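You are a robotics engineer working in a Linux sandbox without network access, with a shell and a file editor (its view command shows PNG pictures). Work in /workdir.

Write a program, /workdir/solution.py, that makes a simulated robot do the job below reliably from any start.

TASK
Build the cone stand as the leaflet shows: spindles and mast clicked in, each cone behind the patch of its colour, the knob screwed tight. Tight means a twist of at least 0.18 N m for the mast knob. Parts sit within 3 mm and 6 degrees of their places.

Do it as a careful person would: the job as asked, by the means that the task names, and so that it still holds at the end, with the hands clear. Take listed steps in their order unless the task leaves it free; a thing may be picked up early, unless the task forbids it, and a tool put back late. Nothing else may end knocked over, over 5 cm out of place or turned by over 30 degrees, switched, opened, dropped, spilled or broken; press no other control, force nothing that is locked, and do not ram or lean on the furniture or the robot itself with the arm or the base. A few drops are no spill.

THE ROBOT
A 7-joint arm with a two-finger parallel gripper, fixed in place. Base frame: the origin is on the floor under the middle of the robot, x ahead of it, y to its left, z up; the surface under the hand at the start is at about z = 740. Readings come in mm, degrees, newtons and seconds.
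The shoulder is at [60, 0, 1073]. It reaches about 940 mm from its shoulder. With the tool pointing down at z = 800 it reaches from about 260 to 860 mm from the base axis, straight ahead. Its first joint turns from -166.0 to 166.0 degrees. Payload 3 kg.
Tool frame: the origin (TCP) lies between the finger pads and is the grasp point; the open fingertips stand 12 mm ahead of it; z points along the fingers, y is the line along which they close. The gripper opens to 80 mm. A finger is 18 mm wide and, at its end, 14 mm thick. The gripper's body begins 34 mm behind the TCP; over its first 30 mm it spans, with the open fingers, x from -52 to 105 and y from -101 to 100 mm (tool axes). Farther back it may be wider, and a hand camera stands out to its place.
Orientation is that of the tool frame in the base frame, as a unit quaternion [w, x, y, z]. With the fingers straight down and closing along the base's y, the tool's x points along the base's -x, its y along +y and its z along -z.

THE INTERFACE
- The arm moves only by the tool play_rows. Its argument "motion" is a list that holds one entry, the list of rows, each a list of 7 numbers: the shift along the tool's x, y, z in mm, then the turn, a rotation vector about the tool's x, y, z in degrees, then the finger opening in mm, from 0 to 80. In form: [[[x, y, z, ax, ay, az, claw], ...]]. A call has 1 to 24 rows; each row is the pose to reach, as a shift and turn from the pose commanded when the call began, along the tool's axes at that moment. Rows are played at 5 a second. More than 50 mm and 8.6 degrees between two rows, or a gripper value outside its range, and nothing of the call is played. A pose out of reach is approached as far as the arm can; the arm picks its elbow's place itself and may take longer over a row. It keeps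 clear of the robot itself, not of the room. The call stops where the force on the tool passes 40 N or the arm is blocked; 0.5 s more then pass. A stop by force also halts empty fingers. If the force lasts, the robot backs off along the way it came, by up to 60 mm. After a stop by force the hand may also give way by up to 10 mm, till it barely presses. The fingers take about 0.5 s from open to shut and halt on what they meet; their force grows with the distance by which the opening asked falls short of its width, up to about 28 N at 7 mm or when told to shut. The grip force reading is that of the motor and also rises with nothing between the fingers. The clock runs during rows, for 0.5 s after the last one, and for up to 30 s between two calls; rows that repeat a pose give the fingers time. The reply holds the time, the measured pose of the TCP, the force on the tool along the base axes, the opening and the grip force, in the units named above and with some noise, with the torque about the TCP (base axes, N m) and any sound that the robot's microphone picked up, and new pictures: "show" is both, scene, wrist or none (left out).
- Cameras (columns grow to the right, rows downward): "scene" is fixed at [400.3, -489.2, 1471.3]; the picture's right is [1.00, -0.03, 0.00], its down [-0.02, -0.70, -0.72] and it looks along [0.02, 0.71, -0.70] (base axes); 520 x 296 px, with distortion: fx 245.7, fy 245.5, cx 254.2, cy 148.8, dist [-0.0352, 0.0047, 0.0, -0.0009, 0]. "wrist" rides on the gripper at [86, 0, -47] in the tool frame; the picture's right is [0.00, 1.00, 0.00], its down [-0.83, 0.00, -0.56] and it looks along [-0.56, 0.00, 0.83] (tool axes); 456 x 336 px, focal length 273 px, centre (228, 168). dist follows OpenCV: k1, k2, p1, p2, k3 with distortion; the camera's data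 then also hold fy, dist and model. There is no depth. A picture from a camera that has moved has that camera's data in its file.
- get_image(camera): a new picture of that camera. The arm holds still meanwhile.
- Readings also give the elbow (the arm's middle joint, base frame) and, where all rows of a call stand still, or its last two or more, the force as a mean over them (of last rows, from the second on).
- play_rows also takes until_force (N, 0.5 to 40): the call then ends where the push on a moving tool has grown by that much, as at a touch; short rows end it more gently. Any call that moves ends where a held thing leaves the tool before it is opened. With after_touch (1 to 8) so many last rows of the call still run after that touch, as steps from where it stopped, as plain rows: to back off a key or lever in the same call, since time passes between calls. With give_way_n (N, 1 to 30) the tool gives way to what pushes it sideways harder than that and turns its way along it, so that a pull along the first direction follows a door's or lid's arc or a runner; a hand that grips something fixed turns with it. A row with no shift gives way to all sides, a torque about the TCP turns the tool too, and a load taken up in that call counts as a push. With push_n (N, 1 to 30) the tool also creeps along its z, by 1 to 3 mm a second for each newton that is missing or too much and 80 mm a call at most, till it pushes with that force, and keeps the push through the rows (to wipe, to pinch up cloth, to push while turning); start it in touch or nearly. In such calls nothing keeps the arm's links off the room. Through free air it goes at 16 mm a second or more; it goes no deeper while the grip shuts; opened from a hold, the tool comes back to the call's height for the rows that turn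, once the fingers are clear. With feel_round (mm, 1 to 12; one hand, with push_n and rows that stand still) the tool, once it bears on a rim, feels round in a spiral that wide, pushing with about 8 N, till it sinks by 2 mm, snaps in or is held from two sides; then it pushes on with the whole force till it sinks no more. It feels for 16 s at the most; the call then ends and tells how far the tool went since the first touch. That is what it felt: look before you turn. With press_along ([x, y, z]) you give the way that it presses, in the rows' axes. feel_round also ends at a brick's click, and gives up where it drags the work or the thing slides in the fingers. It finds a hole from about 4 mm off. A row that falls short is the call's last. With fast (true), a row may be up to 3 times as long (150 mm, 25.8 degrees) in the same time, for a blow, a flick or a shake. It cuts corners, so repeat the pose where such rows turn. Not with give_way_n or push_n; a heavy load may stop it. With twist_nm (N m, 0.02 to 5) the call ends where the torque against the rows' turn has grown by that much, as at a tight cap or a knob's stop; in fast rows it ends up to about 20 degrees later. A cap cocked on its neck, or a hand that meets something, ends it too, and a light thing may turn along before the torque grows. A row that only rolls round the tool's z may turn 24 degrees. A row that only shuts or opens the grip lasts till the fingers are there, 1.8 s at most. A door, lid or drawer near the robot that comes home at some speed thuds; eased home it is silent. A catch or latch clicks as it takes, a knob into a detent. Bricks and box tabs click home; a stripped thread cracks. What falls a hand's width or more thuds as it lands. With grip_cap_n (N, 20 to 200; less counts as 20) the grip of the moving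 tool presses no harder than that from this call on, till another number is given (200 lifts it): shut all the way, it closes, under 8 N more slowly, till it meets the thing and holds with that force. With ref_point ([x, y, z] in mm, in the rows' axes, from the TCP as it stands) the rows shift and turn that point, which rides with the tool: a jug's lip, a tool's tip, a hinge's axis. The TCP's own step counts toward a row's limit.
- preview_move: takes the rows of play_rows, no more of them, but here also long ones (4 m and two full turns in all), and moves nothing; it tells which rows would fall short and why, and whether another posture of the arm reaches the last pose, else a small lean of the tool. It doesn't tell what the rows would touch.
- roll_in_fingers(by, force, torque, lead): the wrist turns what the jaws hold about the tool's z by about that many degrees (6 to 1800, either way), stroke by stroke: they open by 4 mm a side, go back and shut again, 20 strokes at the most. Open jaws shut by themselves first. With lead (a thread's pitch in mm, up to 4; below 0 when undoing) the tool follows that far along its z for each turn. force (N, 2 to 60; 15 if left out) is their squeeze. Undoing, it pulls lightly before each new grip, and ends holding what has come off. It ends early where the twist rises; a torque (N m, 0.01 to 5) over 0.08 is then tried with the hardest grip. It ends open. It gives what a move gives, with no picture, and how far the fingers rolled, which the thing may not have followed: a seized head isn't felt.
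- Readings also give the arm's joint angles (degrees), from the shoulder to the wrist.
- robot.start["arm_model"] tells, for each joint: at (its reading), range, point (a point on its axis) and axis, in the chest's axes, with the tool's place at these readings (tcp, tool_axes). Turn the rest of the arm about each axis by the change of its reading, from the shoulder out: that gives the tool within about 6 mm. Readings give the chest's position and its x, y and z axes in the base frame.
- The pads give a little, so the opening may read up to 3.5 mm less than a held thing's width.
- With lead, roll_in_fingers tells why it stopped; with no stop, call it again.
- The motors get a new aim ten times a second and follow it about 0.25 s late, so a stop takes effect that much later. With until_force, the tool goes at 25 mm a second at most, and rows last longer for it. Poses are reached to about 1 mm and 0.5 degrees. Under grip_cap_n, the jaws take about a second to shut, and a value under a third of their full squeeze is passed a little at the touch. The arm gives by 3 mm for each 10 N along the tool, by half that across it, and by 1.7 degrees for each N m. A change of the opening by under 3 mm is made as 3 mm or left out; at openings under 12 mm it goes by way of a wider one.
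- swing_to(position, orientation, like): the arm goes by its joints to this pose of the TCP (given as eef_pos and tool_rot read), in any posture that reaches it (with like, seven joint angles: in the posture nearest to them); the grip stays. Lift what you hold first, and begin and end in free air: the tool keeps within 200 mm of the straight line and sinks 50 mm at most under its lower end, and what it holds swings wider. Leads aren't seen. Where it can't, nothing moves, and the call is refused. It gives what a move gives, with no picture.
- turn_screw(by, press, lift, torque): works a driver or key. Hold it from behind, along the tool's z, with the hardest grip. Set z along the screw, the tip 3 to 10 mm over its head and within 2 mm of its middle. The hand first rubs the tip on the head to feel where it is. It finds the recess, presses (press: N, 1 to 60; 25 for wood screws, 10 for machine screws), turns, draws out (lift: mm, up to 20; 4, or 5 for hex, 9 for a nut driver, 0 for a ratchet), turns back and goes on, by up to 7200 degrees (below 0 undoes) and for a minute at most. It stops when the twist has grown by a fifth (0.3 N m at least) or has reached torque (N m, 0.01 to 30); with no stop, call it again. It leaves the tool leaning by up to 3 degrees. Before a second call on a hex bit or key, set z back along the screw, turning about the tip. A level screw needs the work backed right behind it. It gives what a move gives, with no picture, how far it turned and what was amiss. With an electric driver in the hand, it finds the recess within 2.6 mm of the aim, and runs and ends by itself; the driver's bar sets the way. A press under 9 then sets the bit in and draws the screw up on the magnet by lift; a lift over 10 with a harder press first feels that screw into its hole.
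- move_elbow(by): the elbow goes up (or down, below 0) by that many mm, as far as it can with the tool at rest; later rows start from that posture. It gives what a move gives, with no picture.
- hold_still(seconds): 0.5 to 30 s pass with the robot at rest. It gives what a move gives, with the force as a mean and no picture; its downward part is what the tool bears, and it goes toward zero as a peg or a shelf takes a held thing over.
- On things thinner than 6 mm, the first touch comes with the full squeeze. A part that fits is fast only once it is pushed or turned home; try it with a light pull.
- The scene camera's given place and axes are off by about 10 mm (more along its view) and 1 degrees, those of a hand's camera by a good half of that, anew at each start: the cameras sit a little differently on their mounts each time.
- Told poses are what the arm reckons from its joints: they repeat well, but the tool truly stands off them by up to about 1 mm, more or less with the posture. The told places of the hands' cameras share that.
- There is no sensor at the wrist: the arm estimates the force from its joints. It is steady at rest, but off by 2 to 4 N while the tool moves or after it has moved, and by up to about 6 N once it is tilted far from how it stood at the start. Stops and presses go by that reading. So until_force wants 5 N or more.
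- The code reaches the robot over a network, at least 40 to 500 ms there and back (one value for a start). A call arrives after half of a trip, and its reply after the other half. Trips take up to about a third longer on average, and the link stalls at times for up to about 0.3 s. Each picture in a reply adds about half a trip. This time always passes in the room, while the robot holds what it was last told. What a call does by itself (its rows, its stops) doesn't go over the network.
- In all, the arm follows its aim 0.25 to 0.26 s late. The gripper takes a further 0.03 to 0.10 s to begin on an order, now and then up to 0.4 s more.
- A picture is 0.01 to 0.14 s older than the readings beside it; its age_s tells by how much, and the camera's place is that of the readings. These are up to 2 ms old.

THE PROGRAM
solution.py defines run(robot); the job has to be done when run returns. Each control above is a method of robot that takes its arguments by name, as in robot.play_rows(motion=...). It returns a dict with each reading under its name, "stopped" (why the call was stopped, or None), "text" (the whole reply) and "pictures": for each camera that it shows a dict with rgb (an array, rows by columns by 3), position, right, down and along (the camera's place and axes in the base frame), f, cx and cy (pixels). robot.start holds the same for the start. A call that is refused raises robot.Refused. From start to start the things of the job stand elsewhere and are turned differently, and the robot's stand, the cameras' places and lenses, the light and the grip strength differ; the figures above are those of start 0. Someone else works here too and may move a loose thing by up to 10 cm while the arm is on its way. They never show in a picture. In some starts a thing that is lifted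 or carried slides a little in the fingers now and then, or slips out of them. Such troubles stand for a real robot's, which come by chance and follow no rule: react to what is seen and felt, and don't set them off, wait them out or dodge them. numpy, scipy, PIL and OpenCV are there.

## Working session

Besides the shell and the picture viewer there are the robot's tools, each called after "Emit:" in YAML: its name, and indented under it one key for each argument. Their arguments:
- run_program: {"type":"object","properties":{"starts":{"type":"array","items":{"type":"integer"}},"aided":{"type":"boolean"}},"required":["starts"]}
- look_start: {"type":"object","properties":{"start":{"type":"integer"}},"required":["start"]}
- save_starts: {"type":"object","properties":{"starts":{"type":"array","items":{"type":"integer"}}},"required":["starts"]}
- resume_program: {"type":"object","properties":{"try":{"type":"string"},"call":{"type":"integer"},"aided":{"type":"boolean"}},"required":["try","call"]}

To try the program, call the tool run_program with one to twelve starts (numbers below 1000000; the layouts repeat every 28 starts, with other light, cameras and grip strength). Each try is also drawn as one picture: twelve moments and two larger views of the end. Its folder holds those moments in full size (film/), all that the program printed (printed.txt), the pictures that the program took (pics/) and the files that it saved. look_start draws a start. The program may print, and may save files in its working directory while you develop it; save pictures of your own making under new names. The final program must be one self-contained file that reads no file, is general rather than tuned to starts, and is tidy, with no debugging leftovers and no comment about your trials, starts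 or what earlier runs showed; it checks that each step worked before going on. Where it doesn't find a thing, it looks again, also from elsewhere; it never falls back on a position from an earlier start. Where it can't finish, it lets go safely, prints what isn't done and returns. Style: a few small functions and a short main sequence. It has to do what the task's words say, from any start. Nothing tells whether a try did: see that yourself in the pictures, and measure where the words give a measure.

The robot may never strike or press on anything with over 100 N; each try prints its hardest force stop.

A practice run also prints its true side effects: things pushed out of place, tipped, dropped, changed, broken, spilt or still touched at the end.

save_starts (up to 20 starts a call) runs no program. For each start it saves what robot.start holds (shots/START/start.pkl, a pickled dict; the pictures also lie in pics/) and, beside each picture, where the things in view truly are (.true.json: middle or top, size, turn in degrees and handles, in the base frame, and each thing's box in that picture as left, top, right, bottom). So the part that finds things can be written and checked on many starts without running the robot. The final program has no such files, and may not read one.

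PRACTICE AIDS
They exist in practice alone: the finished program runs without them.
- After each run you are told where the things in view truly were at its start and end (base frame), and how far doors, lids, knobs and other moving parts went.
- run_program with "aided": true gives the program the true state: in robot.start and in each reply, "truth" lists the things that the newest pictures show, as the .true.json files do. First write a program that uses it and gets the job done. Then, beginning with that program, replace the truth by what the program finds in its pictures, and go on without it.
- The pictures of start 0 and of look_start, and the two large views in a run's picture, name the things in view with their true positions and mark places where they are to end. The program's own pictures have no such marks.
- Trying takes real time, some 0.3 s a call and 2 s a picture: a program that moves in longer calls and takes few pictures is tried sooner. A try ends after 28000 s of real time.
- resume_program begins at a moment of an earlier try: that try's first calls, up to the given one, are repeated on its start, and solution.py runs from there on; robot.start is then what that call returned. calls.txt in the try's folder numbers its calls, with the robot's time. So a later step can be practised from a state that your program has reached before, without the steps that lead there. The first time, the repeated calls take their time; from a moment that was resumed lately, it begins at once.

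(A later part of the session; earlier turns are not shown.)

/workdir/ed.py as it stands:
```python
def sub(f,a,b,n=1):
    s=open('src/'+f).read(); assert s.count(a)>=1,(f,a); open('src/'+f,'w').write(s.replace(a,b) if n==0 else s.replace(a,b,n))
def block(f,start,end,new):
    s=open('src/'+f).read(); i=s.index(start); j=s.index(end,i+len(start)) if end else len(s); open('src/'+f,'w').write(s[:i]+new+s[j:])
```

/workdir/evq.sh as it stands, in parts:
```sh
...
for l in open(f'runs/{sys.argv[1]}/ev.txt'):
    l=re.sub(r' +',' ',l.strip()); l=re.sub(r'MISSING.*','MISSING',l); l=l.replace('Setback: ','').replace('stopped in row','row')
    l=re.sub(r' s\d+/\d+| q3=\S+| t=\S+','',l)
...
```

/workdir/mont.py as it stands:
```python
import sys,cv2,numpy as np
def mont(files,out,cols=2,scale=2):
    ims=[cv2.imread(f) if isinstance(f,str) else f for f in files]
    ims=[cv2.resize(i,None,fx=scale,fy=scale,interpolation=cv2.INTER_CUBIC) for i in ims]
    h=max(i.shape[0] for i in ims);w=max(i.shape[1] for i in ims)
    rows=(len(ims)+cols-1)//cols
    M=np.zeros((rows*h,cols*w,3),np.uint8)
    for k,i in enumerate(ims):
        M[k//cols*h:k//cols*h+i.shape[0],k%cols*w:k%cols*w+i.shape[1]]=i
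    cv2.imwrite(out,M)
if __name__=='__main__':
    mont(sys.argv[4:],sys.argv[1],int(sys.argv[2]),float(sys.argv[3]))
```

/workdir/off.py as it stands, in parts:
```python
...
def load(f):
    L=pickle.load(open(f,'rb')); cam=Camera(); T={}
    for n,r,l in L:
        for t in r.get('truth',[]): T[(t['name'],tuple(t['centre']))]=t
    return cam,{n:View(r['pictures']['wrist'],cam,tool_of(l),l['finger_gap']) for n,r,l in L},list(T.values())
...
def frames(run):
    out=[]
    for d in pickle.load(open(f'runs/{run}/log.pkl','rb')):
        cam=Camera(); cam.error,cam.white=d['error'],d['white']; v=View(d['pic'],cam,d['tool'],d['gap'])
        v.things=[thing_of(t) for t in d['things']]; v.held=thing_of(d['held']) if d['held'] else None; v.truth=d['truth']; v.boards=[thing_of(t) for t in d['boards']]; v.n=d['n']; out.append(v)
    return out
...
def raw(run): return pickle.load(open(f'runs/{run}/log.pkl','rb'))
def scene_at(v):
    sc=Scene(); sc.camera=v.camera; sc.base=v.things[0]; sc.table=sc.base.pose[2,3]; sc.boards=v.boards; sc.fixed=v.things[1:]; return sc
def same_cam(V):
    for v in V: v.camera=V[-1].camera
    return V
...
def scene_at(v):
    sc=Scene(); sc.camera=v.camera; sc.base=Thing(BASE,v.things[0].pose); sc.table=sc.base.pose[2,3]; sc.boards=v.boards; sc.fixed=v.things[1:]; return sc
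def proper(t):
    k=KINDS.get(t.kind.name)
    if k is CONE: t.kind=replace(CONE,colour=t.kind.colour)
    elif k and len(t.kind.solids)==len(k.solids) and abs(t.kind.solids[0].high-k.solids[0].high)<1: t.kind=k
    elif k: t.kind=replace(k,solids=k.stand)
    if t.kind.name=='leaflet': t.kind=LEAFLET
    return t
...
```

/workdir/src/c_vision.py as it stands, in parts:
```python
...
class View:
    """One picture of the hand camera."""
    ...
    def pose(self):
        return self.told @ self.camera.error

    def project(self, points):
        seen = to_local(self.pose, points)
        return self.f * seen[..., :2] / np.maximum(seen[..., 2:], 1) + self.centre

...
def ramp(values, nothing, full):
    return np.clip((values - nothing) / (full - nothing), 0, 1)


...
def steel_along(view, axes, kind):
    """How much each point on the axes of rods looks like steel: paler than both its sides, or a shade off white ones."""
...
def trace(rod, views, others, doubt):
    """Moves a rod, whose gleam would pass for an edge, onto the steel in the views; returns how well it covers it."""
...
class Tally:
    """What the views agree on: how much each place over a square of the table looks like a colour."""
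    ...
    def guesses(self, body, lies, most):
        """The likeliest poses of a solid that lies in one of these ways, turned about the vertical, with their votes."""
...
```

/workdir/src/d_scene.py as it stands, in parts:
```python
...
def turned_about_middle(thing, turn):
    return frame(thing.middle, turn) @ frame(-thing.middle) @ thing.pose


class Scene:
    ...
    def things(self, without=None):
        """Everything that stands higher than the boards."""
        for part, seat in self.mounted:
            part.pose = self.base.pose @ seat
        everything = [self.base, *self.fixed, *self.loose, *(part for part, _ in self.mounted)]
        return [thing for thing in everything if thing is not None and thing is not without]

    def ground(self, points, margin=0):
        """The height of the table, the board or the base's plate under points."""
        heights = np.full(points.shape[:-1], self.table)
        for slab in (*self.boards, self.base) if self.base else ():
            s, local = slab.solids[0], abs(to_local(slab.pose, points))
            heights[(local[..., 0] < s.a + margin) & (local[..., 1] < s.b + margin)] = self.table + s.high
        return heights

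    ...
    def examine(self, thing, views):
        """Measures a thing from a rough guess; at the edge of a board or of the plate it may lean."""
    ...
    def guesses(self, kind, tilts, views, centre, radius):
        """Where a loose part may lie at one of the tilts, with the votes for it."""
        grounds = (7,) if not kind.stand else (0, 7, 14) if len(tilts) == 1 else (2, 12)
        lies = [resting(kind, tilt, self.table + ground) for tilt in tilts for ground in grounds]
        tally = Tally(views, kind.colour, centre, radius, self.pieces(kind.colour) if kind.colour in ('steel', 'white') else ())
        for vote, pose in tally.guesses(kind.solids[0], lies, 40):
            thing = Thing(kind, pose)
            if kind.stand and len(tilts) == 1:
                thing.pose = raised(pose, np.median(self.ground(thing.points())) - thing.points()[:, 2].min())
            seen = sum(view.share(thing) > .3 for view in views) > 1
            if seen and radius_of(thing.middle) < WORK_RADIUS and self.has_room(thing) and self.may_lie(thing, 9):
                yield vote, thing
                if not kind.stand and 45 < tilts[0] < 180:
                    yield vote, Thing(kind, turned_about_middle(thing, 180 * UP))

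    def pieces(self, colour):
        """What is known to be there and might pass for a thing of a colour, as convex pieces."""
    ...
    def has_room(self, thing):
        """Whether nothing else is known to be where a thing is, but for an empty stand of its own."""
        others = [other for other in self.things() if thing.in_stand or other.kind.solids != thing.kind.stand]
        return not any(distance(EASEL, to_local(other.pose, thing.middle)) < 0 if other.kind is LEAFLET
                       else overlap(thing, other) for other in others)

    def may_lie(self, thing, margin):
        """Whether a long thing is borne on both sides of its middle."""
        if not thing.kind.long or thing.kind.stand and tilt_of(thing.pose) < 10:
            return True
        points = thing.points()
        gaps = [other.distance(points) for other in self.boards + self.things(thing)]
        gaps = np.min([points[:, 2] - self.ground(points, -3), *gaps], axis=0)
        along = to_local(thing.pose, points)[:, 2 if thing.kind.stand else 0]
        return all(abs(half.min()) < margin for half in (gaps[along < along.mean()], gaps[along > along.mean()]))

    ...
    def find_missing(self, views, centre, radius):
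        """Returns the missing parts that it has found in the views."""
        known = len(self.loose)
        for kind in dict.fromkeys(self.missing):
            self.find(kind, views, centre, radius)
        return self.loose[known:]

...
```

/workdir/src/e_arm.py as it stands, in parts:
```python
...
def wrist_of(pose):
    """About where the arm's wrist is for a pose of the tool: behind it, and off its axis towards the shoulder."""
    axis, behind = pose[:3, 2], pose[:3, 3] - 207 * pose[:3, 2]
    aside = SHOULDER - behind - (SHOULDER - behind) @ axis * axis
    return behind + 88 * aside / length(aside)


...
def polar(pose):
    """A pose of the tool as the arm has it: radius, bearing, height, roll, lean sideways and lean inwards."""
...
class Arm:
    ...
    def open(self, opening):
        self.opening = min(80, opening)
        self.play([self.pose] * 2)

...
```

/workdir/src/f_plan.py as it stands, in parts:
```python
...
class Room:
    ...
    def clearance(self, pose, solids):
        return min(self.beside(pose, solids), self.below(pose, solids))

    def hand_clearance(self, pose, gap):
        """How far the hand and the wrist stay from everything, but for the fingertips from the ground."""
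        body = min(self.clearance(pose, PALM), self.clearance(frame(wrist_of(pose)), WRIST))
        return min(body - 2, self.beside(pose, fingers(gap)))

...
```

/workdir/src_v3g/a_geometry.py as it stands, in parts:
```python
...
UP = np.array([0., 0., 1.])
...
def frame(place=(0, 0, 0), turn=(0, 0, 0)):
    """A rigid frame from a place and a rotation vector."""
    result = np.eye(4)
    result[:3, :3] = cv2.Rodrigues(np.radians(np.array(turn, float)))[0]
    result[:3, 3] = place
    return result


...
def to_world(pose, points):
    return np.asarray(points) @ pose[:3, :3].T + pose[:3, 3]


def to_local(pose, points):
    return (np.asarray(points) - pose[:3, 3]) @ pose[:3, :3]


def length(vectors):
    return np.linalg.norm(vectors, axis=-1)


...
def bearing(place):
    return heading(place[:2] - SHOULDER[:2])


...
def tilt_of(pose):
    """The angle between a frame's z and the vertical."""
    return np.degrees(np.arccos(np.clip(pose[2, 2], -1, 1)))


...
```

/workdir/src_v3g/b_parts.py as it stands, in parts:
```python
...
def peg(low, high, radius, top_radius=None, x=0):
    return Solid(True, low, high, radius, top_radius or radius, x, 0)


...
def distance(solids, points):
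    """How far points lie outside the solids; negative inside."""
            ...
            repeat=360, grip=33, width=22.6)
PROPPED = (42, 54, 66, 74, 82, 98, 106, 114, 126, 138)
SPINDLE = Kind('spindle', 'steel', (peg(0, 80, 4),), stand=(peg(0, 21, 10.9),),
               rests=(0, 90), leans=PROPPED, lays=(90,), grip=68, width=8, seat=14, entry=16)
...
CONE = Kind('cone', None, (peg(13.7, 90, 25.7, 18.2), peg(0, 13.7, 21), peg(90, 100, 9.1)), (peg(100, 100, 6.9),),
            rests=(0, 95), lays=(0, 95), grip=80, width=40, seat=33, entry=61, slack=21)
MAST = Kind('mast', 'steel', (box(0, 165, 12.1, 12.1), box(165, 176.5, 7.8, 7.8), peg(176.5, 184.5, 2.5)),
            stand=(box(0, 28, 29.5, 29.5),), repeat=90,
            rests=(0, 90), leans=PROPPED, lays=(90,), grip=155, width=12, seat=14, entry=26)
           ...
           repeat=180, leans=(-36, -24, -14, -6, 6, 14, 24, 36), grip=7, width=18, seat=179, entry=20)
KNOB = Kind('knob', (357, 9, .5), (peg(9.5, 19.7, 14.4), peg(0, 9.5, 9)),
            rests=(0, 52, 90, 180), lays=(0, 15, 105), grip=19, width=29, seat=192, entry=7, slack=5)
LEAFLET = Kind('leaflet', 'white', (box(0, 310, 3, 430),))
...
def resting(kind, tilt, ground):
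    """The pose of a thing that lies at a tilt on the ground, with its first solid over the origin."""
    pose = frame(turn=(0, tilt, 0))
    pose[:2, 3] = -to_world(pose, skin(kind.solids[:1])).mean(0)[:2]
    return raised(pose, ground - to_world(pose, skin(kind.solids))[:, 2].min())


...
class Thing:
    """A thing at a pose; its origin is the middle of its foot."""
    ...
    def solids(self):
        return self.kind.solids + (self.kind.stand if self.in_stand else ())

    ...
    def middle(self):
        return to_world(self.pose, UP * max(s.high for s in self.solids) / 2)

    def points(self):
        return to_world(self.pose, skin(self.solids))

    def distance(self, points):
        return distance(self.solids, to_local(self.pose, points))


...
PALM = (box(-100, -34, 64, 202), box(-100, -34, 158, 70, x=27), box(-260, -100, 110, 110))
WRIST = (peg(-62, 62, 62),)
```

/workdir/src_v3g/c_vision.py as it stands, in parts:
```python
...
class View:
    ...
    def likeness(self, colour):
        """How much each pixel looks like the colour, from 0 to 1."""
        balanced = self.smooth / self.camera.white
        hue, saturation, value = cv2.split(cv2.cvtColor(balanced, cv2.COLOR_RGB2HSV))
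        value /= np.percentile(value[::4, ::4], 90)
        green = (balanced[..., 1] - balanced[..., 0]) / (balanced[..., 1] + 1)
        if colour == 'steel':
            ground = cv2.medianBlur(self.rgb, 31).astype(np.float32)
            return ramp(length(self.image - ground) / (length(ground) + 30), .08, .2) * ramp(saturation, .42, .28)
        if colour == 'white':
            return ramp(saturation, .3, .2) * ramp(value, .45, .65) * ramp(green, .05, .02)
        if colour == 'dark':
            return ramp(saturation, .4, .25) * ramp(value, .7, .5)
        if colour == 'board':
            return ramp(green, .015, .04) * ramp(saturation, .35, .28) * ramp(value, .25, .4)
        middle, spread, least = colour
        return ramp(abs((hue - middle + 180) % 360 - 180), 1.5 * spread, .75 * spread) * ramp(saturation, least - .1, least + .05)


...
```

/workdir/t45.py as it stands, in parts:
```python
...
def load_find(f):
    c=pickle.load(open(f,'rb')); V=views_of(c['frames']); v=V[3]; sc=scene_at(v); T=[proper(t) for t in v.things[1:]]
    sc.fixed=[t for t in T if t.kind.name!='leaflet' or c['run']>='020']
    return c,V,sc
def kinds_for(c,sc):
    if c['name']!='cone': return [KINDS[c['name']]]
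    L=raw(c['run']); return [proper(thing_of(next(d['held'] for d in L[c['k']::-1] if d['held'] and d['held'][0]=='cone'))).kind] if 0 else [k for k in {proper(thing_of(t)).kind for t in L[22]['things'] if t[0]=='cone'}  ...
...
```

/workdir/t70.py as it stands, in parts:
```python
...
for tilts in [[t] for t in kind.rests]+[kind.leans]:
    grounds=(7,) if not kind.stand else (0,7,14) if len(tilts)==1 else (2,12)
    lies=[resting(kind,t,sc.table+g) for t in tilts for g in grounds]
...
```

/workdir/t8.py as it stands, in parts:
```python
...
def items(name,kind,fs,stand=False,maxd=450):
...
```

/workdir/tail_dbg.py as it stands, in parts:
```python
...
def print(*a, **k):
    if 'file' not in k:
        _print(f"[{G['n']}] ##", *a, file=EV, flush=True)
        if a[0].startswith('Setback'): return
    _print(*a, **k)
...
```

View /workdir/v/a.png

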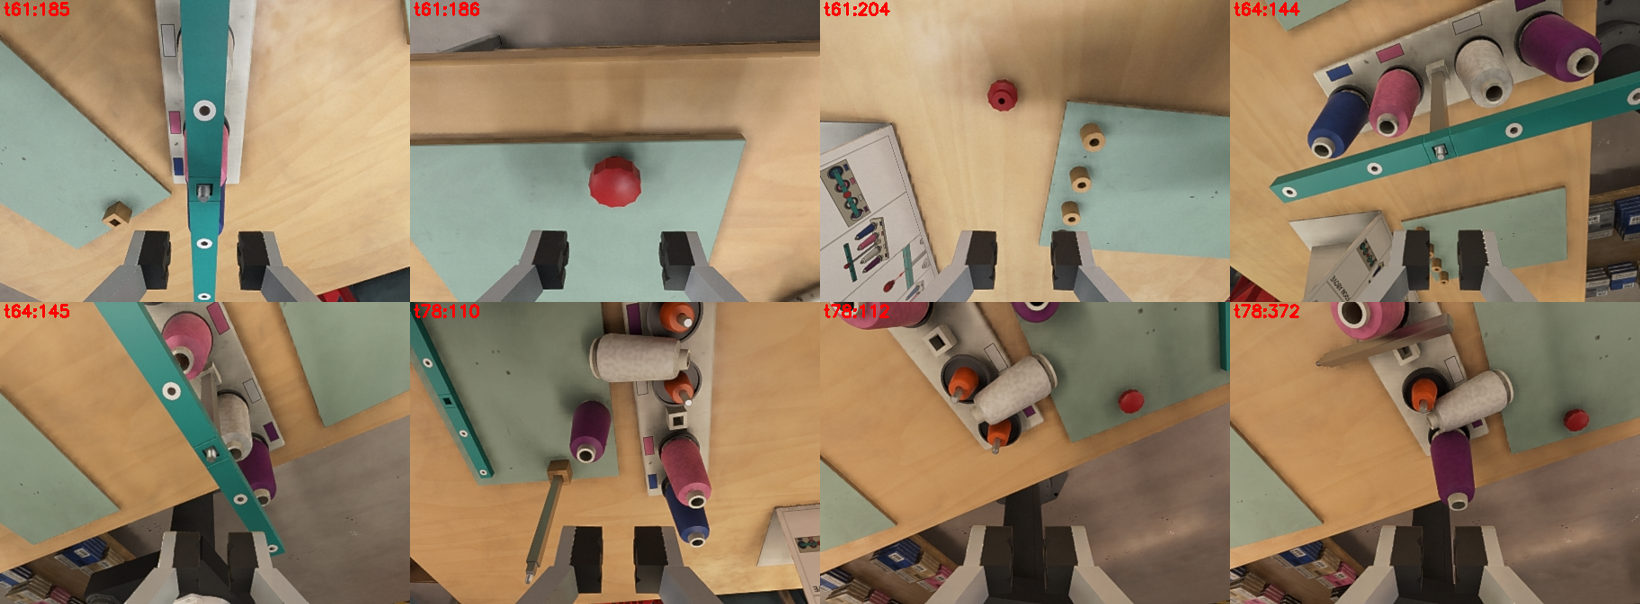

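```bash
cd /workdir; cat > t73.py <<'P'
from off import *
ims=[]
for run,ks,pos in (('025_start64',range(135,141),(550.7,501.4,750.6)),('025_start61',range(187,193),(709.8,16.2,748))):
    F=frames(run)
    for k in ks:
        v=F[k]; p=v.held.middle if v.held else np.array(pos); u=v.project(p); sc=4
        M=np.array([[sc,0,120-u[0]*sc],[0,sc,120-u[1]*sc]]) if length(v.pose[:3,3]-p)>180 else np.array([[2,0,120-u[0]*2],[0,2,120-u[1]*2]])
        ims.append(cv2.warpAffine(v.rgb[:,:,::-1],M,(240,240),flags=cv2.INTER_CUBIC))
mont(ims,'v/a.png',6,1)
P
OMP_NUM_THREADS=1 python3 t73.py; sed -n '268,280p' runs/025_start61/ev.txt | sed 's/  */ /g; s/stopped in row//; s/; the commanded pose now lies on the//' | cut -c1-170; cat m31.out | cut -c1-150
```

```text
[1013] KNOB t=2627.1 at[709.8 16.2 742.1] T1>0 c7.0 lean1/0 r650/85>676/38 s573/595 d3 tw0 q3=13.4
[1016] confirm knob #191 q0.75 [ 0.3 -0.4 0.3] [ 0.2 -0.2 -0. ] 
[1021] gap 28.9
[1030] hand #192 q0.48/0.54 n24 [ 0. 0. 0. 0. -0. -0.] gap 28.8 
[1030] confirm base #192 q0.80 [-0. -0.4 -0. ] [0. 0. 0.1] true[ 0.8 -0.2 0.3] T0
[1033] in True [0.1 0.1 2.6] [-1.0, 1.2, 1.2]
[1034] the grip shut on nothing thud [710.7, 183.8, 959.5] F [-0.1, 1.7, -0.4] gap 0.0
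[1037] shows_seated knob #193 q0.24 [-0.1 -0. -0.3] [ 0.5 0.1 -0. ] 
[1048] shows_seated knob #197 q0.32 [ 0.2 0.4 -1.5] [ 1. 1.2 -0. ] 
[1048] ## Setback: the knob is not where it was.
[1061] confirm base #201 q0.86 [-0. 0.3 -0.1] [ 0. 0. -0.] true[ 0.8 -0.5 0.4] T0
[1061] find knob #201 ['[686.1 438.7 749.6] T180 '] 
[1072] close knob #205 q0.89 [685.9 437.2 751.4] T180
mast_018_start0_103 4 ['[878. 117. 842.] T0 q0.86 [ 0.  0. -2.] T0'] 0s 
mast_018_start10_113 4 ['[779. 130. 841.] T0 q0.86 ?'] 89s 
mast_018_start11_140 4 ['[781. 280. 770.] T80 q0.84 ?'] 33s 
mast_018_start11_169 4 ['[469. 492. 755.] T90 q0.84 ?'] 8s 
mast_018_start13_122 4 ['[823. 205. 746.] T90 q0.91 ?'] 8s 
mast_018_start3_78 4 ['[929. 298. 752.] T94 q0.85 ?'] 10s 
mast_018_start4_117 4 ['[886. 228. 850.] T0 q0.76 [  1.  -2. -10.] T0'] 2s 
mast_018_start6_138 4 ['[872. 284. 841.] T0 q0.88 ?'] 0s 
mast_020_start0_92 4 ['[873. 120. 841.] T4 q0.85 [ 1. -0. -1.] T4'] 31s 
mast_020_start12_307 16 ['[601. 131. 847.] T0 q0.89 ?'] 89s 
mast_020_start15_368 4 ['[741. 125. 762.] T90 q0.84 ?'] 7s 
mast_020_start1_93 4 ['[659. 255. 774.] T75 q0.91 [-1. -1. -2.] T75'] 5s 
mast_020_start27_470 4 ['[832. 169. 751.] T94 q0.86 ?'] 4s 
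mast_020_start2_205 16 ['[244. 891. 841.] T8 q0.67 ?'] 70s 
mast_020_start6_99 4 ['[781. 383. 750.] T93 q0.79 ?'] 13s 
mast_022_start31_130 4 ['[909. 299. 748.] T90 q0.82 ?'] 5s 
mast_022_start39_125 16 [] 128s [((751.0, 316.0, 774.0), 73)]
mast_022_start42_146 16 [] 71s []
mast_022_start47_248 4 ['[887.  57. 841.] T0 q0.76 [-0. -0. -1.] T0'] 0s 
mast_022_start49_104 4 ['[916. 160. 841.] T0 q0.90 ?'] 0s 
mast_022_start51_322 4 ['[891. 174. 840.] T0 q0.81 [-1.  1. -0.] T0'] 1s 
mast_022_start52_231 4 ['[868. 327. 746.] T90 q0.88 ?'] 5s 
mast_022_start54_126 4 ['[849. 310. 748.] T90 q0.84 [-2. -1. -2.] T90'] 8s 
mast_025_start56_83 4 ['[878. 118. 842.] T0 q0.85 ?'] 0s 
```

View /workdir/v/a.png

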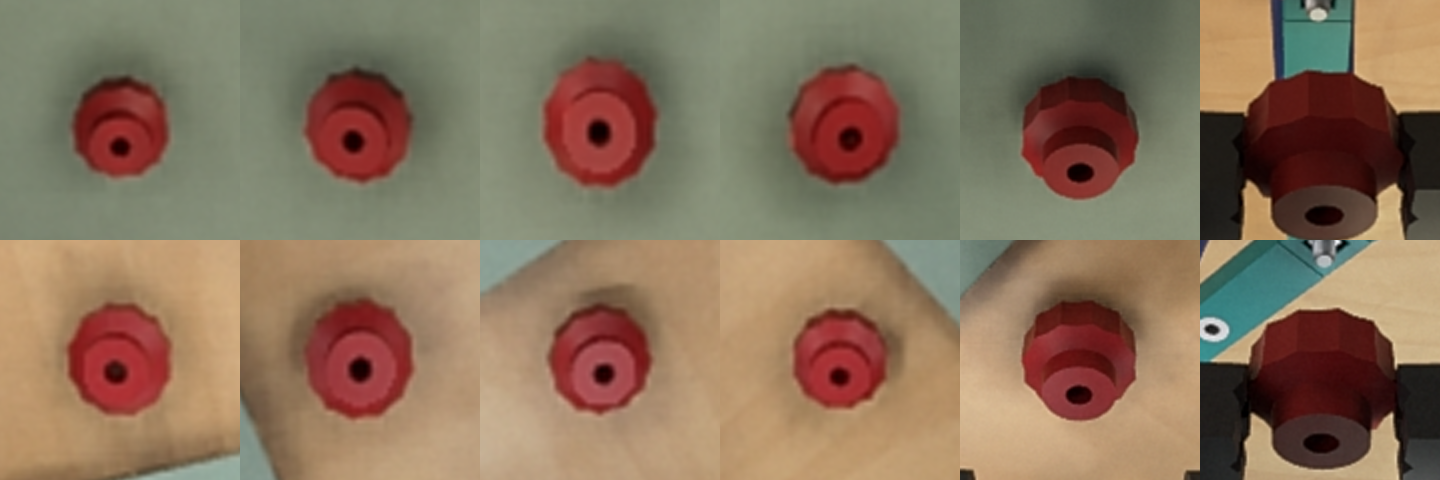

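```bash
cd /workdir; export OMP_NUM_THREADS=1; grep -n "forearm\|blocked" runs/0{17,18,19,20,22,25}_start*/ev.txt | sed 's/  */ /g; s/stopped in row//' | cut -c1-150; python3 - <<'P'
from off import *
F=frames('025_start71'); L=raw('025_start71')
for k in range(319,323): print(k,F[k].n,polar(F[k].tool),L[k]['joints'])
v=F[322]; sc=scene_at(v); sc.fixed=[proper(t) for t in v.things[1:]]
P=frame([688,-112.2,812.5]); P[:3,:3]=v.tool[:3,:3]; w=wrist_of(P); print('wrist',w,[(t.kind.name,t.middle.round(),round(float(t.distance(w)))) for t in sc.things() if t.distance(w)<200])
print([(round(float(distance(PALM,to_local(P,t.points())).min())),t.kind.name) for t in sc.things() if t.distance(w)<200])
P
sed -n '1,400p' runs/025_start71/calls.txt >/dev/null; grep -n "blocked" runs/025_start71/calls.txt | cut -c1-300
```

```text
runs/020_start27/ev.txt:368:[1913]  8: the arm was blocked (forearm on something [760.8, -112.9, 800.5] F [-4.0, -0.4, 1.1] gap 40.8
runs/025_start71/ev.txt:233:[1315]  5: the arm was blocked (forearm on something [688.0, -112.2, 812.5] F [-2.7, -2.5, 1.5] gap 28.4
319 1293 [687.43  -1.47 937.8  179.75  -0.34  -0.  ] [-26.6, 36.0, 30.6, 92.3, -21.1, 57.5, -167.5]
320 1297 [712.3   -0.   805.6   35.94 -16.65  23.2 ] [6.7, 74.0, -6.4, 36.8, -8.6, 93.9, -31.0]
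321 1305 [695.32  -1.05 810.2   35.97 -16.87  22.68] [6.8, 63.6, -6.6, 55.3, -9.2, 85.4, -29.6]
322 1313 [636.87  -9.89 816.8   15.35  12.43 -43.13] [-48.2, 48.2, 38.8, 127.2, 6.6, -27.8, -42.6]
wrist [486.87 -82.42 908.69] [('base', array([654.,  91., 761.]), 139), ('spindle', array([619.,  58., 795.]), 189), ('dish', array([619.,  58., 775.]), 165), ('holder', array([619.,  58., 792.]), 182), ('cone', array([619.,  58., 824.]), 172), ('guide bar', array([654.,  91., 926.]), 110)]
[(40, 'base'), (70, 'spindle'), (47, 'dish'), (60, 'holder'), (49, 'cone'), (38, 'guide bar')]
```

```bash
cd /workdir; export OMP_NUM_THREADS=1; python3 - <<'P'
from ed import *
sub('b_parts.py',"WRIST = (peg(-62, 62, 62),)","WRIST = (peg(-62, 62, 62), peg(-38, 62, 50, x=80))  # with the forearm's bulge, which is on its left")
sub('f_plan.py',"        body = min(self.clearance(pose, PALM), self.clearance(frame(wrist_of(pose)), WRIST))",
"""        wrist = frame(wrist_of(pose), (bearing(pose[:3, 3]) + 90) * UP)
        body = min(self.clearance(pose, PALM), self.clearance(wrist, WRIST))""")
sub('b_parts.py',"(peg(9.5, 19.7, 14.4), peg(0, 9.5, 9)),\n","(peg(9.5, 19.7, 14.4), peg(0, 9.5, 9)), (peg(0, 0, 2.6),),\n")
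sub('b_parts.py',"rests=(0, 95), lays=(0, 95)","rests=(0, 95), leans=(45, 60, 75), lays=(0, 95)")
block('d_scene.py','    def may_lie','        gaps = [other','''    def may_lie(self, thing, margin):
        """Whether a thing is not sunk into the ground, and a long one is borne on both sides of its middle."""
        points = thing.points()
        if not thing.kind.long or thing.kind.stand and tilt_of(thing.pose) < 10:
            return (points[:, 2] - self.ground(points, -12)).min() > -margin - 1
''')
P
ls finds | grep -c knob; timeout 500 python3 t45.py knob 2>&1 | cut -c1-150; cat m31.out | tail -n +25 | cut -c1-150; echo; cat m51.out m51b.out | cut -c1-150
```

```text
16
knob_018_start0_130 16 [] 19s [((496.0, -435.0, 10.0), 180)]
knob_018_start11_196 4 ['[725.   5. 759.] T0 q0.91 ?'] 0s 
knob_018_start3_111 4 ['[749.  47. 759.] T0 q0.90 ?'] 0s 
knob_018_start6_154 4 ['[782. 212. 762.] T52 q0.85 ?'] 2s 
knob_020_start0_142 4 ['[712. -21. 759.] T0 q0.88 [ 1. -0. -1.] T0'] 0s 
knob_020_start12_334 4 ['[675. -88. 758.] T0 q0.89 ?'] 0s 
knob_020_start16_178 4 ['[613.  56. 759.] T0 q0.91 [ 1. -0. -1.] T0'] 0s 
knob_020_start27_523 4 ['[ 808. -121.  761.] T180 q0.91 ?'] 2s 
knob_020_start27_544 4 ['[531. 186. 756.] T87 q0.62 ?'] 14s 
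knob_020_start9_375 4 ['[693.   0. 759.] T0 q0.88 [ 1. -1. -1.] T0'] 0s 
knob_022_start32_143 4 ['[752. 129. 758.] T0 q0.89 ?'] 0s 
knob_022_start45_170 4 ['[759.   0. 760.] T0 q0.90 ?'] 0s 
knob_025_start58_104 4 ['[729. -44. 759.] T0 q0.89 [-0. -0. -1.] T0'] 0s 
knob_025_start61_190 4 ['[710.  16. 750.] T180 q0.83 ?'] 2s 
knob_025_start64_138 4 ['[551. 501. 761.] T180 q0.88 ?'] 3s 
knob_025_start71_315 4 ['[747. -18. 764.] T88 q0.80 ?'] 3s 

mast_018_start0_103 4 ['[878. 117. 842.] T0 q0.86 [ 0.  0. -2.] T0'] 0s 
mast_018_start10_113 4 ['[779. 130. 841.] T0 q0.86 ?'] 114s 
mast_018_start11_140 4 ['[780. 281. 770.] T99 q0.75 ?'] 16s 
mast_018_start11_169 4 ['[469. 492. 755.] T90 q0.84 ?'] 7s 
mast_018_start13_122 4 ['[823. 205. 746.] T90 q0.91 ?'] 16s 
mast_018_start3_78 4 ['[929. 298. 752.] T94 q0.85 ?'] 22s 
mast_018_start4_117 4 ['[886. 228. 841.] T0 q0.90 [ 1. -2. -1.] T0'] 3s 
mast_018_start6_138 4 ['[872. 284. 841.] T0 q0.88 ?'] 0s 
mast_020_start0_92 4 ['[873. 120. 841.] T4 q0.86 [ 1. -0. -1.] T4'] 2s 
mast_020_start12_307 4 ['[601. 131. 847.] T0 q0.89 ?'] 48s 
mast_020_start15_368 4 ['[741. 125. 762.] T90 q0.84 ?'] 15s 
mast_020_start1_93 16 [] 320s [((658.0, 254.0, 772.0), 75)]
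mast_022_start42_146 16 [] 133s []
mast_022_start47_248 4 ['[887.  57. 841.] T0 q0.76 [-0. -0. -1.] T0'] 1s 
mast_022_start49_104 4 ['[916. 160. 841.] T0 q0.90 ?'] 0s 
mast_022_start51_322 4 ['[891. 174. 840.] T0 q0.81 [-1.  1. -0.] T0'] 1s 
```

```bash
cd /workdir; export OMP_NUM_THREADS=1; pkill -f t45.py; ls finds | grep mast_025; cat > t74.py <<'P'
from t45 import *
C={'mast_020_start1_93':(658,254,773),'mast_022_start39_125':(751,316,774),'mast_025_start57_288':(646,262,775),'mast_018_start11_140':(781,280,770),'mast_018_start3_78':(929,298,752),'mast_020_start6_99':(781,383,750),'mast_018_start13_122':(823,205,746)}
def like(mode):
    def likeness(self,colour):
        balanced=self.smooth/self.camera.white
        hue,sat,val=cv2.split(cv2.cvtColor(balanced,cv2.COLOR_RGB2HSV)); val/=np.percentile(val[::4,::4],90)
        def odd(w):
            g=cv2.medianBlur(self.rgb,w).astype(np.float32); return ramp(length(self.image-g)/(length(g)+30),.08,.2)
        if mode==0: return odd(31)*ramp(sat,.42,.28)
        if mode==1: return np.maximum(odd(31),odd(61))*ramp(sat,.42,.28)
        if mode==2: return np.maximum(odd(31),odd(61))*ramp(sat,.5,.36)
        if mode==3: return np.maximum(odd(31),odd(61))*ramp(sat,.5,.36)*ramp(val,.95,.75)
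    return likeness
for n,true in C.items():
    c,V,sc=load_find(f'finds/{n}.pkl'); V=V[:4]; cen=np.mean([w.tool[:3,3] for w in V],0); o=[]
    for mode in range(4):
        View.likeness=like(mode); r=[]
        G=list(sc.guesses(MAST,MAST.leans if true[2]>765 else [90],V,cen,300))
        r=[(i,round(float(v),2),round(float(length(t.middle-true))),round(tilt_of(t.pose))) for i,(v,t) in enumerate(G) if length(t.middle-true)<50]
        o.append((r[:2],len(G)))
    print(n[5:],*o,flush=True)
P
timeout 570 python3 t74.py
```

```text
mast_025_start56_83.pkl
mast_025_start57_288.pkl
mast_025_start61_169.pkl
mast_025_start62_186.pkl
mast_025_start64_117.pkl
mast_025_start68_134.pkl
mast_025_start78_372.pkl
020_start1_93 ([], 1) ([(0, 0.4, 46, 98)], 3) ([(0, 0.39, 46, 98)], 7) ([(1, 0.29, 13, 82), (2, 0.27, 30, 74)], 5)
022_start39_125 ([], 0) ([(0, 0.38, 13, 82), (1, 0.27, 30, 82)], 6) ([(1, 0.34, 13, 82)], 6) ([], 1)
025_start57_288 ([], 0) ([(0, 0.38, 44, 98)], 2) ([(0, 0.37, 44, 98)], 3) ([(0, 0.23, 13, 74), (1, 0.22, 20, 66)], 3)
018_start11_140 ([(0, 0.4, 10, 74)], 3) ([(0, 0.44, 6, 74)], 5) ([(2, 0.39, 7, 74)], 7) ([(0, 0.44, 12, 82)], 1)
018_start3_78 ([(0, 0.49, 8, 90), (1, 0.47, 49, 90)], 3) ([(0, 0.56, 8, 90), (1, 0.55, 49, 90)], 8) ([(0, 0.5, 8, 90), (1, 0.5, 49, 90)], 12) ([(0, 0.46, 23, 90)], 6)
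020_start6_99 ([(0, 0.63, 6, 90), (1, 0.59, 46, 90)], 4) ([(0, 0.69, 6, 90), (1, 0.67, 46, 90)], 12) ([(0, 0.62, 8, 90), (1, 0.57, 48, 90)], 13) ([(0, 0.53, 21, 90)], 9)
018_start13_122 ([(0, 0.8, 7, 90)], 2) ([(0, 0.8, 7, 90), (6, 0.27, 37, 90)], 10) ([(0, 0.72, 5, 90)], 10) ([(0, 0.6, 10, 90)], 6)
```

```bash
cd /workdir; export OMP_NUM_THREADS=1; cp /tmp/c_vision.bak src/c_vision.py; python3 - <<'P'
from ed import *
sub('c_vision.py','''            ground = cv2.medianBlur(self.rgb, 31).astype(np.float32)
            return ramp(length(self.image - ground) / (length(ground) + 30), .08, .2) * ramp(saturation, .42, .28)
''','''            grounds = np.float32([cv2.medianBlur(self.rgb, size) for size in (31, 61)])
            contrast = (length(self.image - grounds) / (length(grounds) + 30)).max(0)
            return ramp(contrast, .08, .2) * ramp(saturation, .42, .28)
''')
P
cat t64.py; (python3 t45.py mast_020_start1_ mast_022_start39 mast_025_start{57,62,78} mast_018_start11_140 mast_020_start2_ > m.out 2>&1 &); timeout 570 python3 t45.py spindle_025 2>&1 | cut -c1-150; cat m.out
```

```text
from t52 import *
bad=0
for j,(c,V,sc,t) in enumerate(cases()):
    t.pose=frame((2,-2,1))@t.pose
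    q=sc.examine(t,V); d=t.middle-c['truth']['centre']; ok=sc.may_lie(t,4)
    if q<.62 or not ok or length(d)>3: print(j,c['run'],c['k'],f"q{q:.2f}",d.round(0),round(tilt_of(t.pose)),c['truth']['tilt'],ok,sc.may_lie(t,6),flush=True)
spindle_025_start56_26 4 ['[570. 442. 787.] T1 q0.76 ?'] 18s 
spindle_025_start57_26 4 ['[545. 489. 750.] T79 q0.99 [-0. -0. -1.] T97'] 5s 
spindle_025_start58_28 4 ['[631. 496. 746.] T90 q0.80 [-1.  0. -2.] T90'] 5s 
spindle_025_start61_25 4 ['[594. 401. 788.] T0 q0.75 ?'] 1s 
spindle_025_start61_34 4 ['[653. 356. 743.] T90 q0.97 ?'] 4s 
spindle_025_start61_43 4 ['[648. 430. 744.] T90 q0.97 ?'] 4s 
spindle_025_start61_52 4 ['[653. 441. 744.] T90 q0.96 ?'] 5s 
spindle_025_start62_29 4 ['[617. 419. 759.] T90 q0.90 [-0.  1. -1.] T90'] 5s 
spindle_025_start64_31 4 ['[186. 664. 744.] T90 q0.95 [-1.  1.  0.] T90'] 4s 
spindle_025_start65_25 4 ['[649. 445. 754.] T108 q0.77 ?'] 4s 
spindle_025_start65_94 4 ['[299. 363. 753.] T90 q0.96 ?'] 4s 
spindle_025_start68_28 4 ['[531. 344. 752.] T78 q0.92 ?'] 4s 
spindle_025_start71_32 16 [] 37s [((497.0, 461.0, 799.0), 35)]
spindle_025_start74_31 4 ['[458. 529. 785.] T0 q0.74 [1. 1. 4.] T0'] 18s 
spindle_025_start76_35 4 ['[680. 316. 758.] T90 q0.78 [ 0.  1. -0.] T90'] 5s 
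spindle_025_start78_32 4 ['[644. 532. 750.] T82 q0.90 ?'] 4s 
mast_018_start11_140 4 ['[780. 281. 770.] T99 q0.75 ?'] 18s 
```

```bash
cd /workdir; export OMP_NUM_THREADS=1; python3 - <<'P'
from ed import *
sub('b_parts.py',"PROPPED = (42, 54, 66, 74, 82, 98, 106, 114, 126, 138)","PROPPED = (30, 42, 54, 66, 74, 82, 98, 106, 114, 126, 138, 150)")
sub('d_scene.py',"else (0, 7, 14) if len(tilts) == 1 else (2, 12)","else (0, 7, 14) if len(tilts) == 1 else (2, 12, 24)")
P
timeout 280 python3 t45.py spindle_025_start71 2>&1 | cut -c1-150; python3 - <<'P'
from t45 import *
c,V,sc=load_find('finds/cone_025_start78_112.pkl'); sc.missing=kinds_for(c,sc); print([k.colour for k in sc.missing]); t0=time.time()
print([(t.middle,tilt_of(t.pose)) for t in sc.find_missing(V[:4],np.mean([w.tool[:3,3] for w in V[:4]],0),300)],time.time()-t0, {(tuple(x['centre']),x['tilt']) for T in c['later'] for x in T or [] if x['name']=='overlock cone' and x['tilt']>10})
P
sleep 200; cat m.out
```

```text
spindle_025_start71_32 16 [] 44s [((497.0, 461.0, 799.0), 35)]
[]
[] 0.00020956993103027344 {((732.0, 205.0, 785.0), 65)}
mast_018_start11_140 4 ['[780. 281. 770.] T99 q0.75 ?'] 18s 
mast_020_start1_93 16 [] 219s [((658.0, 254.0, 772.0), 75)]
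```

```bash
cd /workdir; export OMP_NUM_THREADS=1; pkill -f t45.py; cat > t75.py <<'P'
from t45 import *
C={'mast_020_start1_93':(658,254,773),'mast_022_start39_125':(751,316,774),'mast_025_start57_288':(646,262,775),'mast_018_start11_140':(781,280,770),'mast_025_start78_372':None,'spindle_025_start71_32':(497,461,799)}
for n,true in C.items():
    c,V,sc=load_find(f'finds/{n}.pkl'); V=V[:4]; cen=np.mean([w.tool[:3,3] for w in V],0); kind=KINDS[c['name']]
    if true is None: print(c['line'][-100:]); true=np.array(re.findall(r'[\d.]+',c['line'].split('MISSING')[1])[:3],float) if (re:=__import__('re')) and c['line'].count('(') else (816,275,770)
    for tilts in ([90],kind.leans):
      for i,(v,t) in enumerate(sc.guesses(kind,tilts,V,cen,300)):
        if length(t.middle-true)<55:
            o=[]; p0=t.pose
            for doubt in ((8,8,5,7,7,7),(20,20,12,10,10,10)):
                t.pose=p0; q=trace(t,V,sc.things(t),doubt); o.append(f'{q:.2f} {t.middle-true} T{tilt_of(t.pose):.0f}')
            t.pose=p0; print(n[5:],len(tilts),i,f'{v:.2f}',(t.middle-true).round(),round(tilt_of(p0)),o,flush=True)
P
timeout 570 python3 t75.py
```

```text
020_start1_93 1 1 0.48 [  5.  26. -11.] 90 ['0.75 [ -9.22  36.02 -16.41] T96', '0.63 [ 4.2  32.06 17.25] T94']
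020_start1_93 12 0 0.40 [16. 43. -3.] 98 ['0.65 [13.79 47.87  6.97] T107', '0.77 [ 17.    48.85 -16.52] T98']
022_start39_125 1 0 0.47 [ -3.  -1. -14.] 90 ['1.05 [-3.66 -0.94 -0.47] T78', '1.07 [-2.84 -2.68  2.31] T74']
022_start39_125 1 1 0.37 [ 16.  34. -14.] 90 ['0.62 [  7.92  40.99 -11.27] T94', '0.56 [10.32 28.93 -6.47] T95']
022_start39_125 1 5 0.34 [-26. -40. -14.] 90 ['0.42 [-20.61 -29.24 -13.34] T82', '0.57 [-40.8  -74.12 -21.11] T88']
025_start57_288 1 1 0.48 [ -7. -32. -15.] 90 ['0.45 [-10.9  -37.17 -20.06] T96', '0.56 [13.05 20.41 18.98] T91']
025_start57_288 12 0 0.38 [28. 32. -7.] 98 ['0.74 [ 30.49  43.93 -18.77] T93', '0.54 [26.93 39.16  2.27] T110']
018_start11_140 1 0 0.42 [-36.  31.  -9.] 90 ['0.85 [-24.36  22.66   0.32] T94', '0.92 [-11.96  10.43   5.38] T84']
018_start11_140 12 0 0.44 [ 3. -3.  4.] 74 ['1.14 [ 2.98 -2.37  3.84] T77', '1.15 [ 1.42 -1.16  4.65] T79']
[1474]   find mast #372 [] MISSING []
025_start78_372 1 4 0.26 [ 2. 24. -8.] 90 ['0.56 [-5.69 17.63  7.78] T84', '0.57 [-7.26 16.67 26.32] T87']
le_025_start71_32 1 3 0.30 [-23.  -6. -46.] 90 ['0.20 [-22.94  -1.81 -52.69] T92', '0.23 [-12.2   20.68 -13.13] T107']
```

```bash
cd /workdir; export OMP_NUM_THREADS=1; cat > t76.py <<'P'
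from t45 import *
import os
C={'mast_020_start1_93':(658,254,773),'mast_022_start39_125':(751,316,774),'mast_025_start57_288':(646,262,775),'mast_018_start11_140':(781,280,770),'mast_025_start78_372':(816,275,770)}
if not os.path.exists('g76.pkl'):
    D={}
    for n,true in C.items():
        c,V,sc=load_find(f'finds/{n}.pkl'); V=V[:4]; cen=np.mean([w.tool[:3,3] for w in V],0)
        D[n]=[t.pose for tilts in ([90],MAST.leans) for v,t in sc.guesses(MAST,tilts,V,cen,300) if length(t.middle-true)<60]
    pickle.dump(D,open('g76.pkl','wb'))
D=pickle.load(open('g76.pkl','rb'))
def rough(rod,views,doubt,slide,N=250,it=10):
    heights = np.r_[-6, -2, rod.kind.solids[-1].high + np.array([2, 6]), np.linspace(1, rod.kind.solids[0].high - 1, 20)]
    line, signs = to_world(rod.pose, heights[:, None] * UP) - rod.middle, np.sign(np.arange(len(heights)) - 3.5)
    moves,dice=np.zeros((1,6)),np.random.default_rng(0); ax=np.r_[rod.pose[:3,2],0,0,0]
    for spread in np.geomspace(1,.2,it):
        moves=np.r_[moves,moves[dice.integers(len(moves),size=N)]+spread*(np.array(doubt)*dice.normal(size=(N,6))+slide*ax*dice.normal(size=(N,1)))]
        axes = rod.middle + moves[:, None, :3] + line @ Rotation.from_rotvec(-moves[:, 3:], degrees=True).as_matrix()
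        moves = moves[np.argsort(sum(steel_along(view, axes, rod.kind) @ signs for view in views))[-15:]]
    m=moves[-1]; rod.pose = frame(rod.middle + m[:3], m[3:]) @ frame(-rod.middle) @ rod.pose
for n,true in C.items():
    c,V,sc=load_find(f'finds/{n}.pkl'); V=V[:4]
    for p in D[n]:
        t=Thing(MAST,p); o=[(t.middle-true).round()]; t0=time.time()
        for doubt,slide in (((8,8,10,10,10,7),25),):
            t.pose=p; rough(t,V,doubt,slide); q=trace(t,V,sc.things(t),(2,2,2,2,2,2)); o.append(f'{q:.2f} {t.middle-true} T{tilt_of(t.pose):.0f} {time.time()-t0:.1f}s')
        q=sc.examine(t,V); print(n[5:],*o,f'| {q:.2f}',(t.middle-true).round(),round(tilt_of(t.pose)),sc.may_lie(t,4),sc.has_room(t),flush=True)
P
timeout 570 python3 t76.py
```

```text
020_start1_93 [  5.  26. -11.] 0.87 [ 19.    55.96 -18.  ] T92 0.5s | 0.56 [ 15.  38. -26.] 91 False False
020_start1_93 [16. 43. -3.] 0.86 [ 19.06  56.   -18.35] T92 0.5s | 0.65 [ 14.  35. -28.] 91 False False
022_start39_125 [ -3.  -1. -14.] 1.08 [-0.58 -4.17  4.87] T71 0.5s | 0.86 [ 0. -1.  0.] 73 True True
022_start39_125 [ 16.  34. -14.] 0.60 [ 7.05 20.09  9.98] T121 0.5s | 0.39 [ 1. 13. 18.] 121 False False
022_start39_125 [-26. -40. -14.] 0.68 [-43.77 -79.09 -27.63] T84 0.5s | 0.43 [-54. -94. -29.] 98 False False
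025_start57_288 [ -7. -32. -15.] 0.75 [ 27.62  40.09 -21.87] T92 0.5s | 0.64 [ 13.   1. -28.] 89 False False
025_start57_288 [28. 32. -7.] 0.82 [ 31.31  46.88 -21.22] T93 0.5s | 0.54 [ 27.  29. -28.] 91 False False
018_start11_140 [-36.  31.  -9.] 1.16 [-0.91  1.28  4.18] T82 0.5s | 0.79 [ 0.  1. -0.] 81 True True
018_start11_140 [ 3. -3.  4.] 1.15 [ 2.51 -2.09  4.22] T77 0.5s | 0.84 [-0.  0. -0.] 80 True True
025_start78_372 [ 2. 24. -8.] 0.65 [-9.97 10.91 14.51] T69 0.5s | 0.39 [-11.   6.  -2.] 103 False False
025_start78_372 [-56. -18.  -8.] 0.62 [-4.55 14.04 20.59] T77 0.5s | 0.38 [-2. 17.  4.] 79 False True
```

```bash
cd /workdir; export OMP_NUM_THREADS=1; sed -i 's/else (2,12)/else (2,12,24)/' t70.py; python3 t70.py 025_start71 32 spindle 497 461 799 | tail -8; python3 - <<'P'
from off import *
F=frames('025_start78'); V=same_cam(F[109:113]); sc=scene_at(F[112]); sc.fixed=[proper(t) for t in F[112].things[1:]]; sc.missing=[replace(CONE,colour='white')]; t0=time.time()
print([(t.middle,tilt_of(t.pose)) for t in sc.find_missing(V,np.mean([w.tool[:3,3] for w in V],0),300)],time.time()-t0)
F=frames('025_start71'); V=same_cam(F[29:33]); sc=scene_at(F[32]); sc.fixed=[proper(t) for t in F[32].things[1:]]
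a=np.array([515,446,0.]); 
for yaw in (135,140,145):
  t=Thing(SPINDLE,frame((497,461,799),(0,0,yaw))@frame(turn=(0,35,0))@frame(-40*UP)); print(sc.examine(t,V),t.middle,tilt_of(t.pose),t.pose[:3,3],sc.has_room(t),sc.may_lie(t,4))
P
```

```text
1 5 0.3 [474. 455. 745.] 90 True True -> 0 [474. 459. 747.] 92 True False
1 9 0.23 [498. 494. 759.] 90 True True -> 0 [497. 491. 764.] 97 True False
12 0 0.53 [496. 461. 802.] 30 True False -> 0 [493. 469. 802.] 19 True False
12 3 0.49 [468. 461. 780.] 150 True False -> 0 [475. 460. 780.] 144 True False
12 4 0.45 [492. 493. 802.] 150 True False -> 0 [486. 483. 801.] 165 True False
12 19 0.3 [502. 421. 780.] 150 True False -> 0 [504. 422. 775.] 153 True False
25.261038064956665
[] 29.68673586845398bash: 11571 Killed                     python3 - <<'P'
from off import *
F=frames('025_start78'); V=same_cam(F[109:113]); sc=scene_at(F[112]); sc.fixed=[proper(t) for t in F[112].things[1:]]; sc.missing=[replace(CONE,colour='white')]; t0=time.time()
print([(t.middle,tilt_of(t.pose)) for t in sc.find_missing(V,np.mean([w.tool[:3,3] for w in V],0),300)],time.time()-t0)
F=frames('025_start71'); V=same_cam(F[29:33]); sc=scene_at(F[32]); sc.fixed=[proper(t) for t in F[32].things[1:]]
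a=np.array([515,446,0.]); 
for yaw in (135,140,145):
  t=Thing(SPINDLE,frame((497,461,799),(0,0,yaw))@frame(turn=(0,35,0))@frame(-40*UP)); print(sc.examine(t,V),t.middle,tilt_of(t.pose),t.pose[:3,3],sc.has_room(t),sc.may_lie(t,4))
P
```

```bash
cd /workdir; export OMP_NUM_THREADS=1; python3 - <<'P'
from ed import *
sub('b_parts.py',"PROPPED = (30, 42, 54, 66, 74, 82, 98, 106, 114, 126, 138, 150)","PROPPED = (42, 54, 66, 74, 82, 98, 106, 114, 126, 138)")
sub('d_scene.py',"else (0, 7, 14) if len(tilts) == 1 else (2, 12, 24)","else (0, 7, 14) if len(tilts) == 1 else (2, 12)")
P
cat > t77.py <<'P'
from t45 import *
c,V,sc=load_find('finds/cone_025_start78_112.pkl'); V=V[:4]; kind=replace(CONE,colour='white'); sc.missing=[kind]; t0=time.time(); cen=np.mean([w.tool[:3,3] for w in V[:4]],0); true=np.array((732,205,785))
for tilts in ([0],[95],kind.leans):
    T=Tally(V,'white',cen,300,sc.pieces('white'))
    for i,(vote,pose) in enumerate(T.guesses(kind.solids[0],[resting(kind,t,747) for t in tilts],40)):
        for th in (Thing(kind,pose),Thing(kind,turned_about_middle(Thing(kind,pose),180*UP))):
          if length((th.middle-true)[:2])<60:
            o=[len(tilts),i,round(vote,2),(th.middle-true).round(),round(tilt_of(pose)),th.pose[:3,2],sc.has_room(th),sc.may_lie(th,9)]
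            q=sc.examine(th,V); print(*o,'->',round(q,2),(th.middle-true).round(),round(tilt_of(th.pose)),sc.has_room(th),sc.may_lie(th,4))
mont([np.dstack([(1-m[...,1])*120,v.likeness('white')*255,m[...,0]*255]).astype(np.uint8) for m,v in zip(T.maps,V)],'v/a.png',4,.7)
print([(t.middle,tilt_of(t.pose)) for t in sc.find_missing(V[:4],cen,300)],time.time()-t0)
P
python3 t77.py
```

```text
1 0 0.66 [ 19. -20.  12.] 0 [0. 0. 1.] True True -> 0.26 [ 19. -21.  16.] 0 True True
1 0 0.66 [ 19. -20.  12.] 0 [0. 0. 1.] True True -> 0.25 [ 19. -21.  16.] 0 True True
1 0 0.52 [ 31. -14. -16.] 95 [ 0.63  0.78 -0.09] True True -> 0.21 [ 30.  -8. -21.] 77 True False
1 0 0.52 [ 31. -14. -16.] 95 [-0.63 -0.78 -0.09] True True -> 0.25 [ 33.  -9. -28.] 98 True False
3 0 0.56 [ 17. -18.  12.] 45 [-0.46  0.54  0.71] True True -> 0.36 [ 8. -9. 12.] 34 True True
3 0 0.56 [ 17. -18.  12.] 45 [ 0.46 -0.54  0.71] True True -> 0.29 [ 8. -8.  0.] 61 True False
[] 14.694347381591797
```

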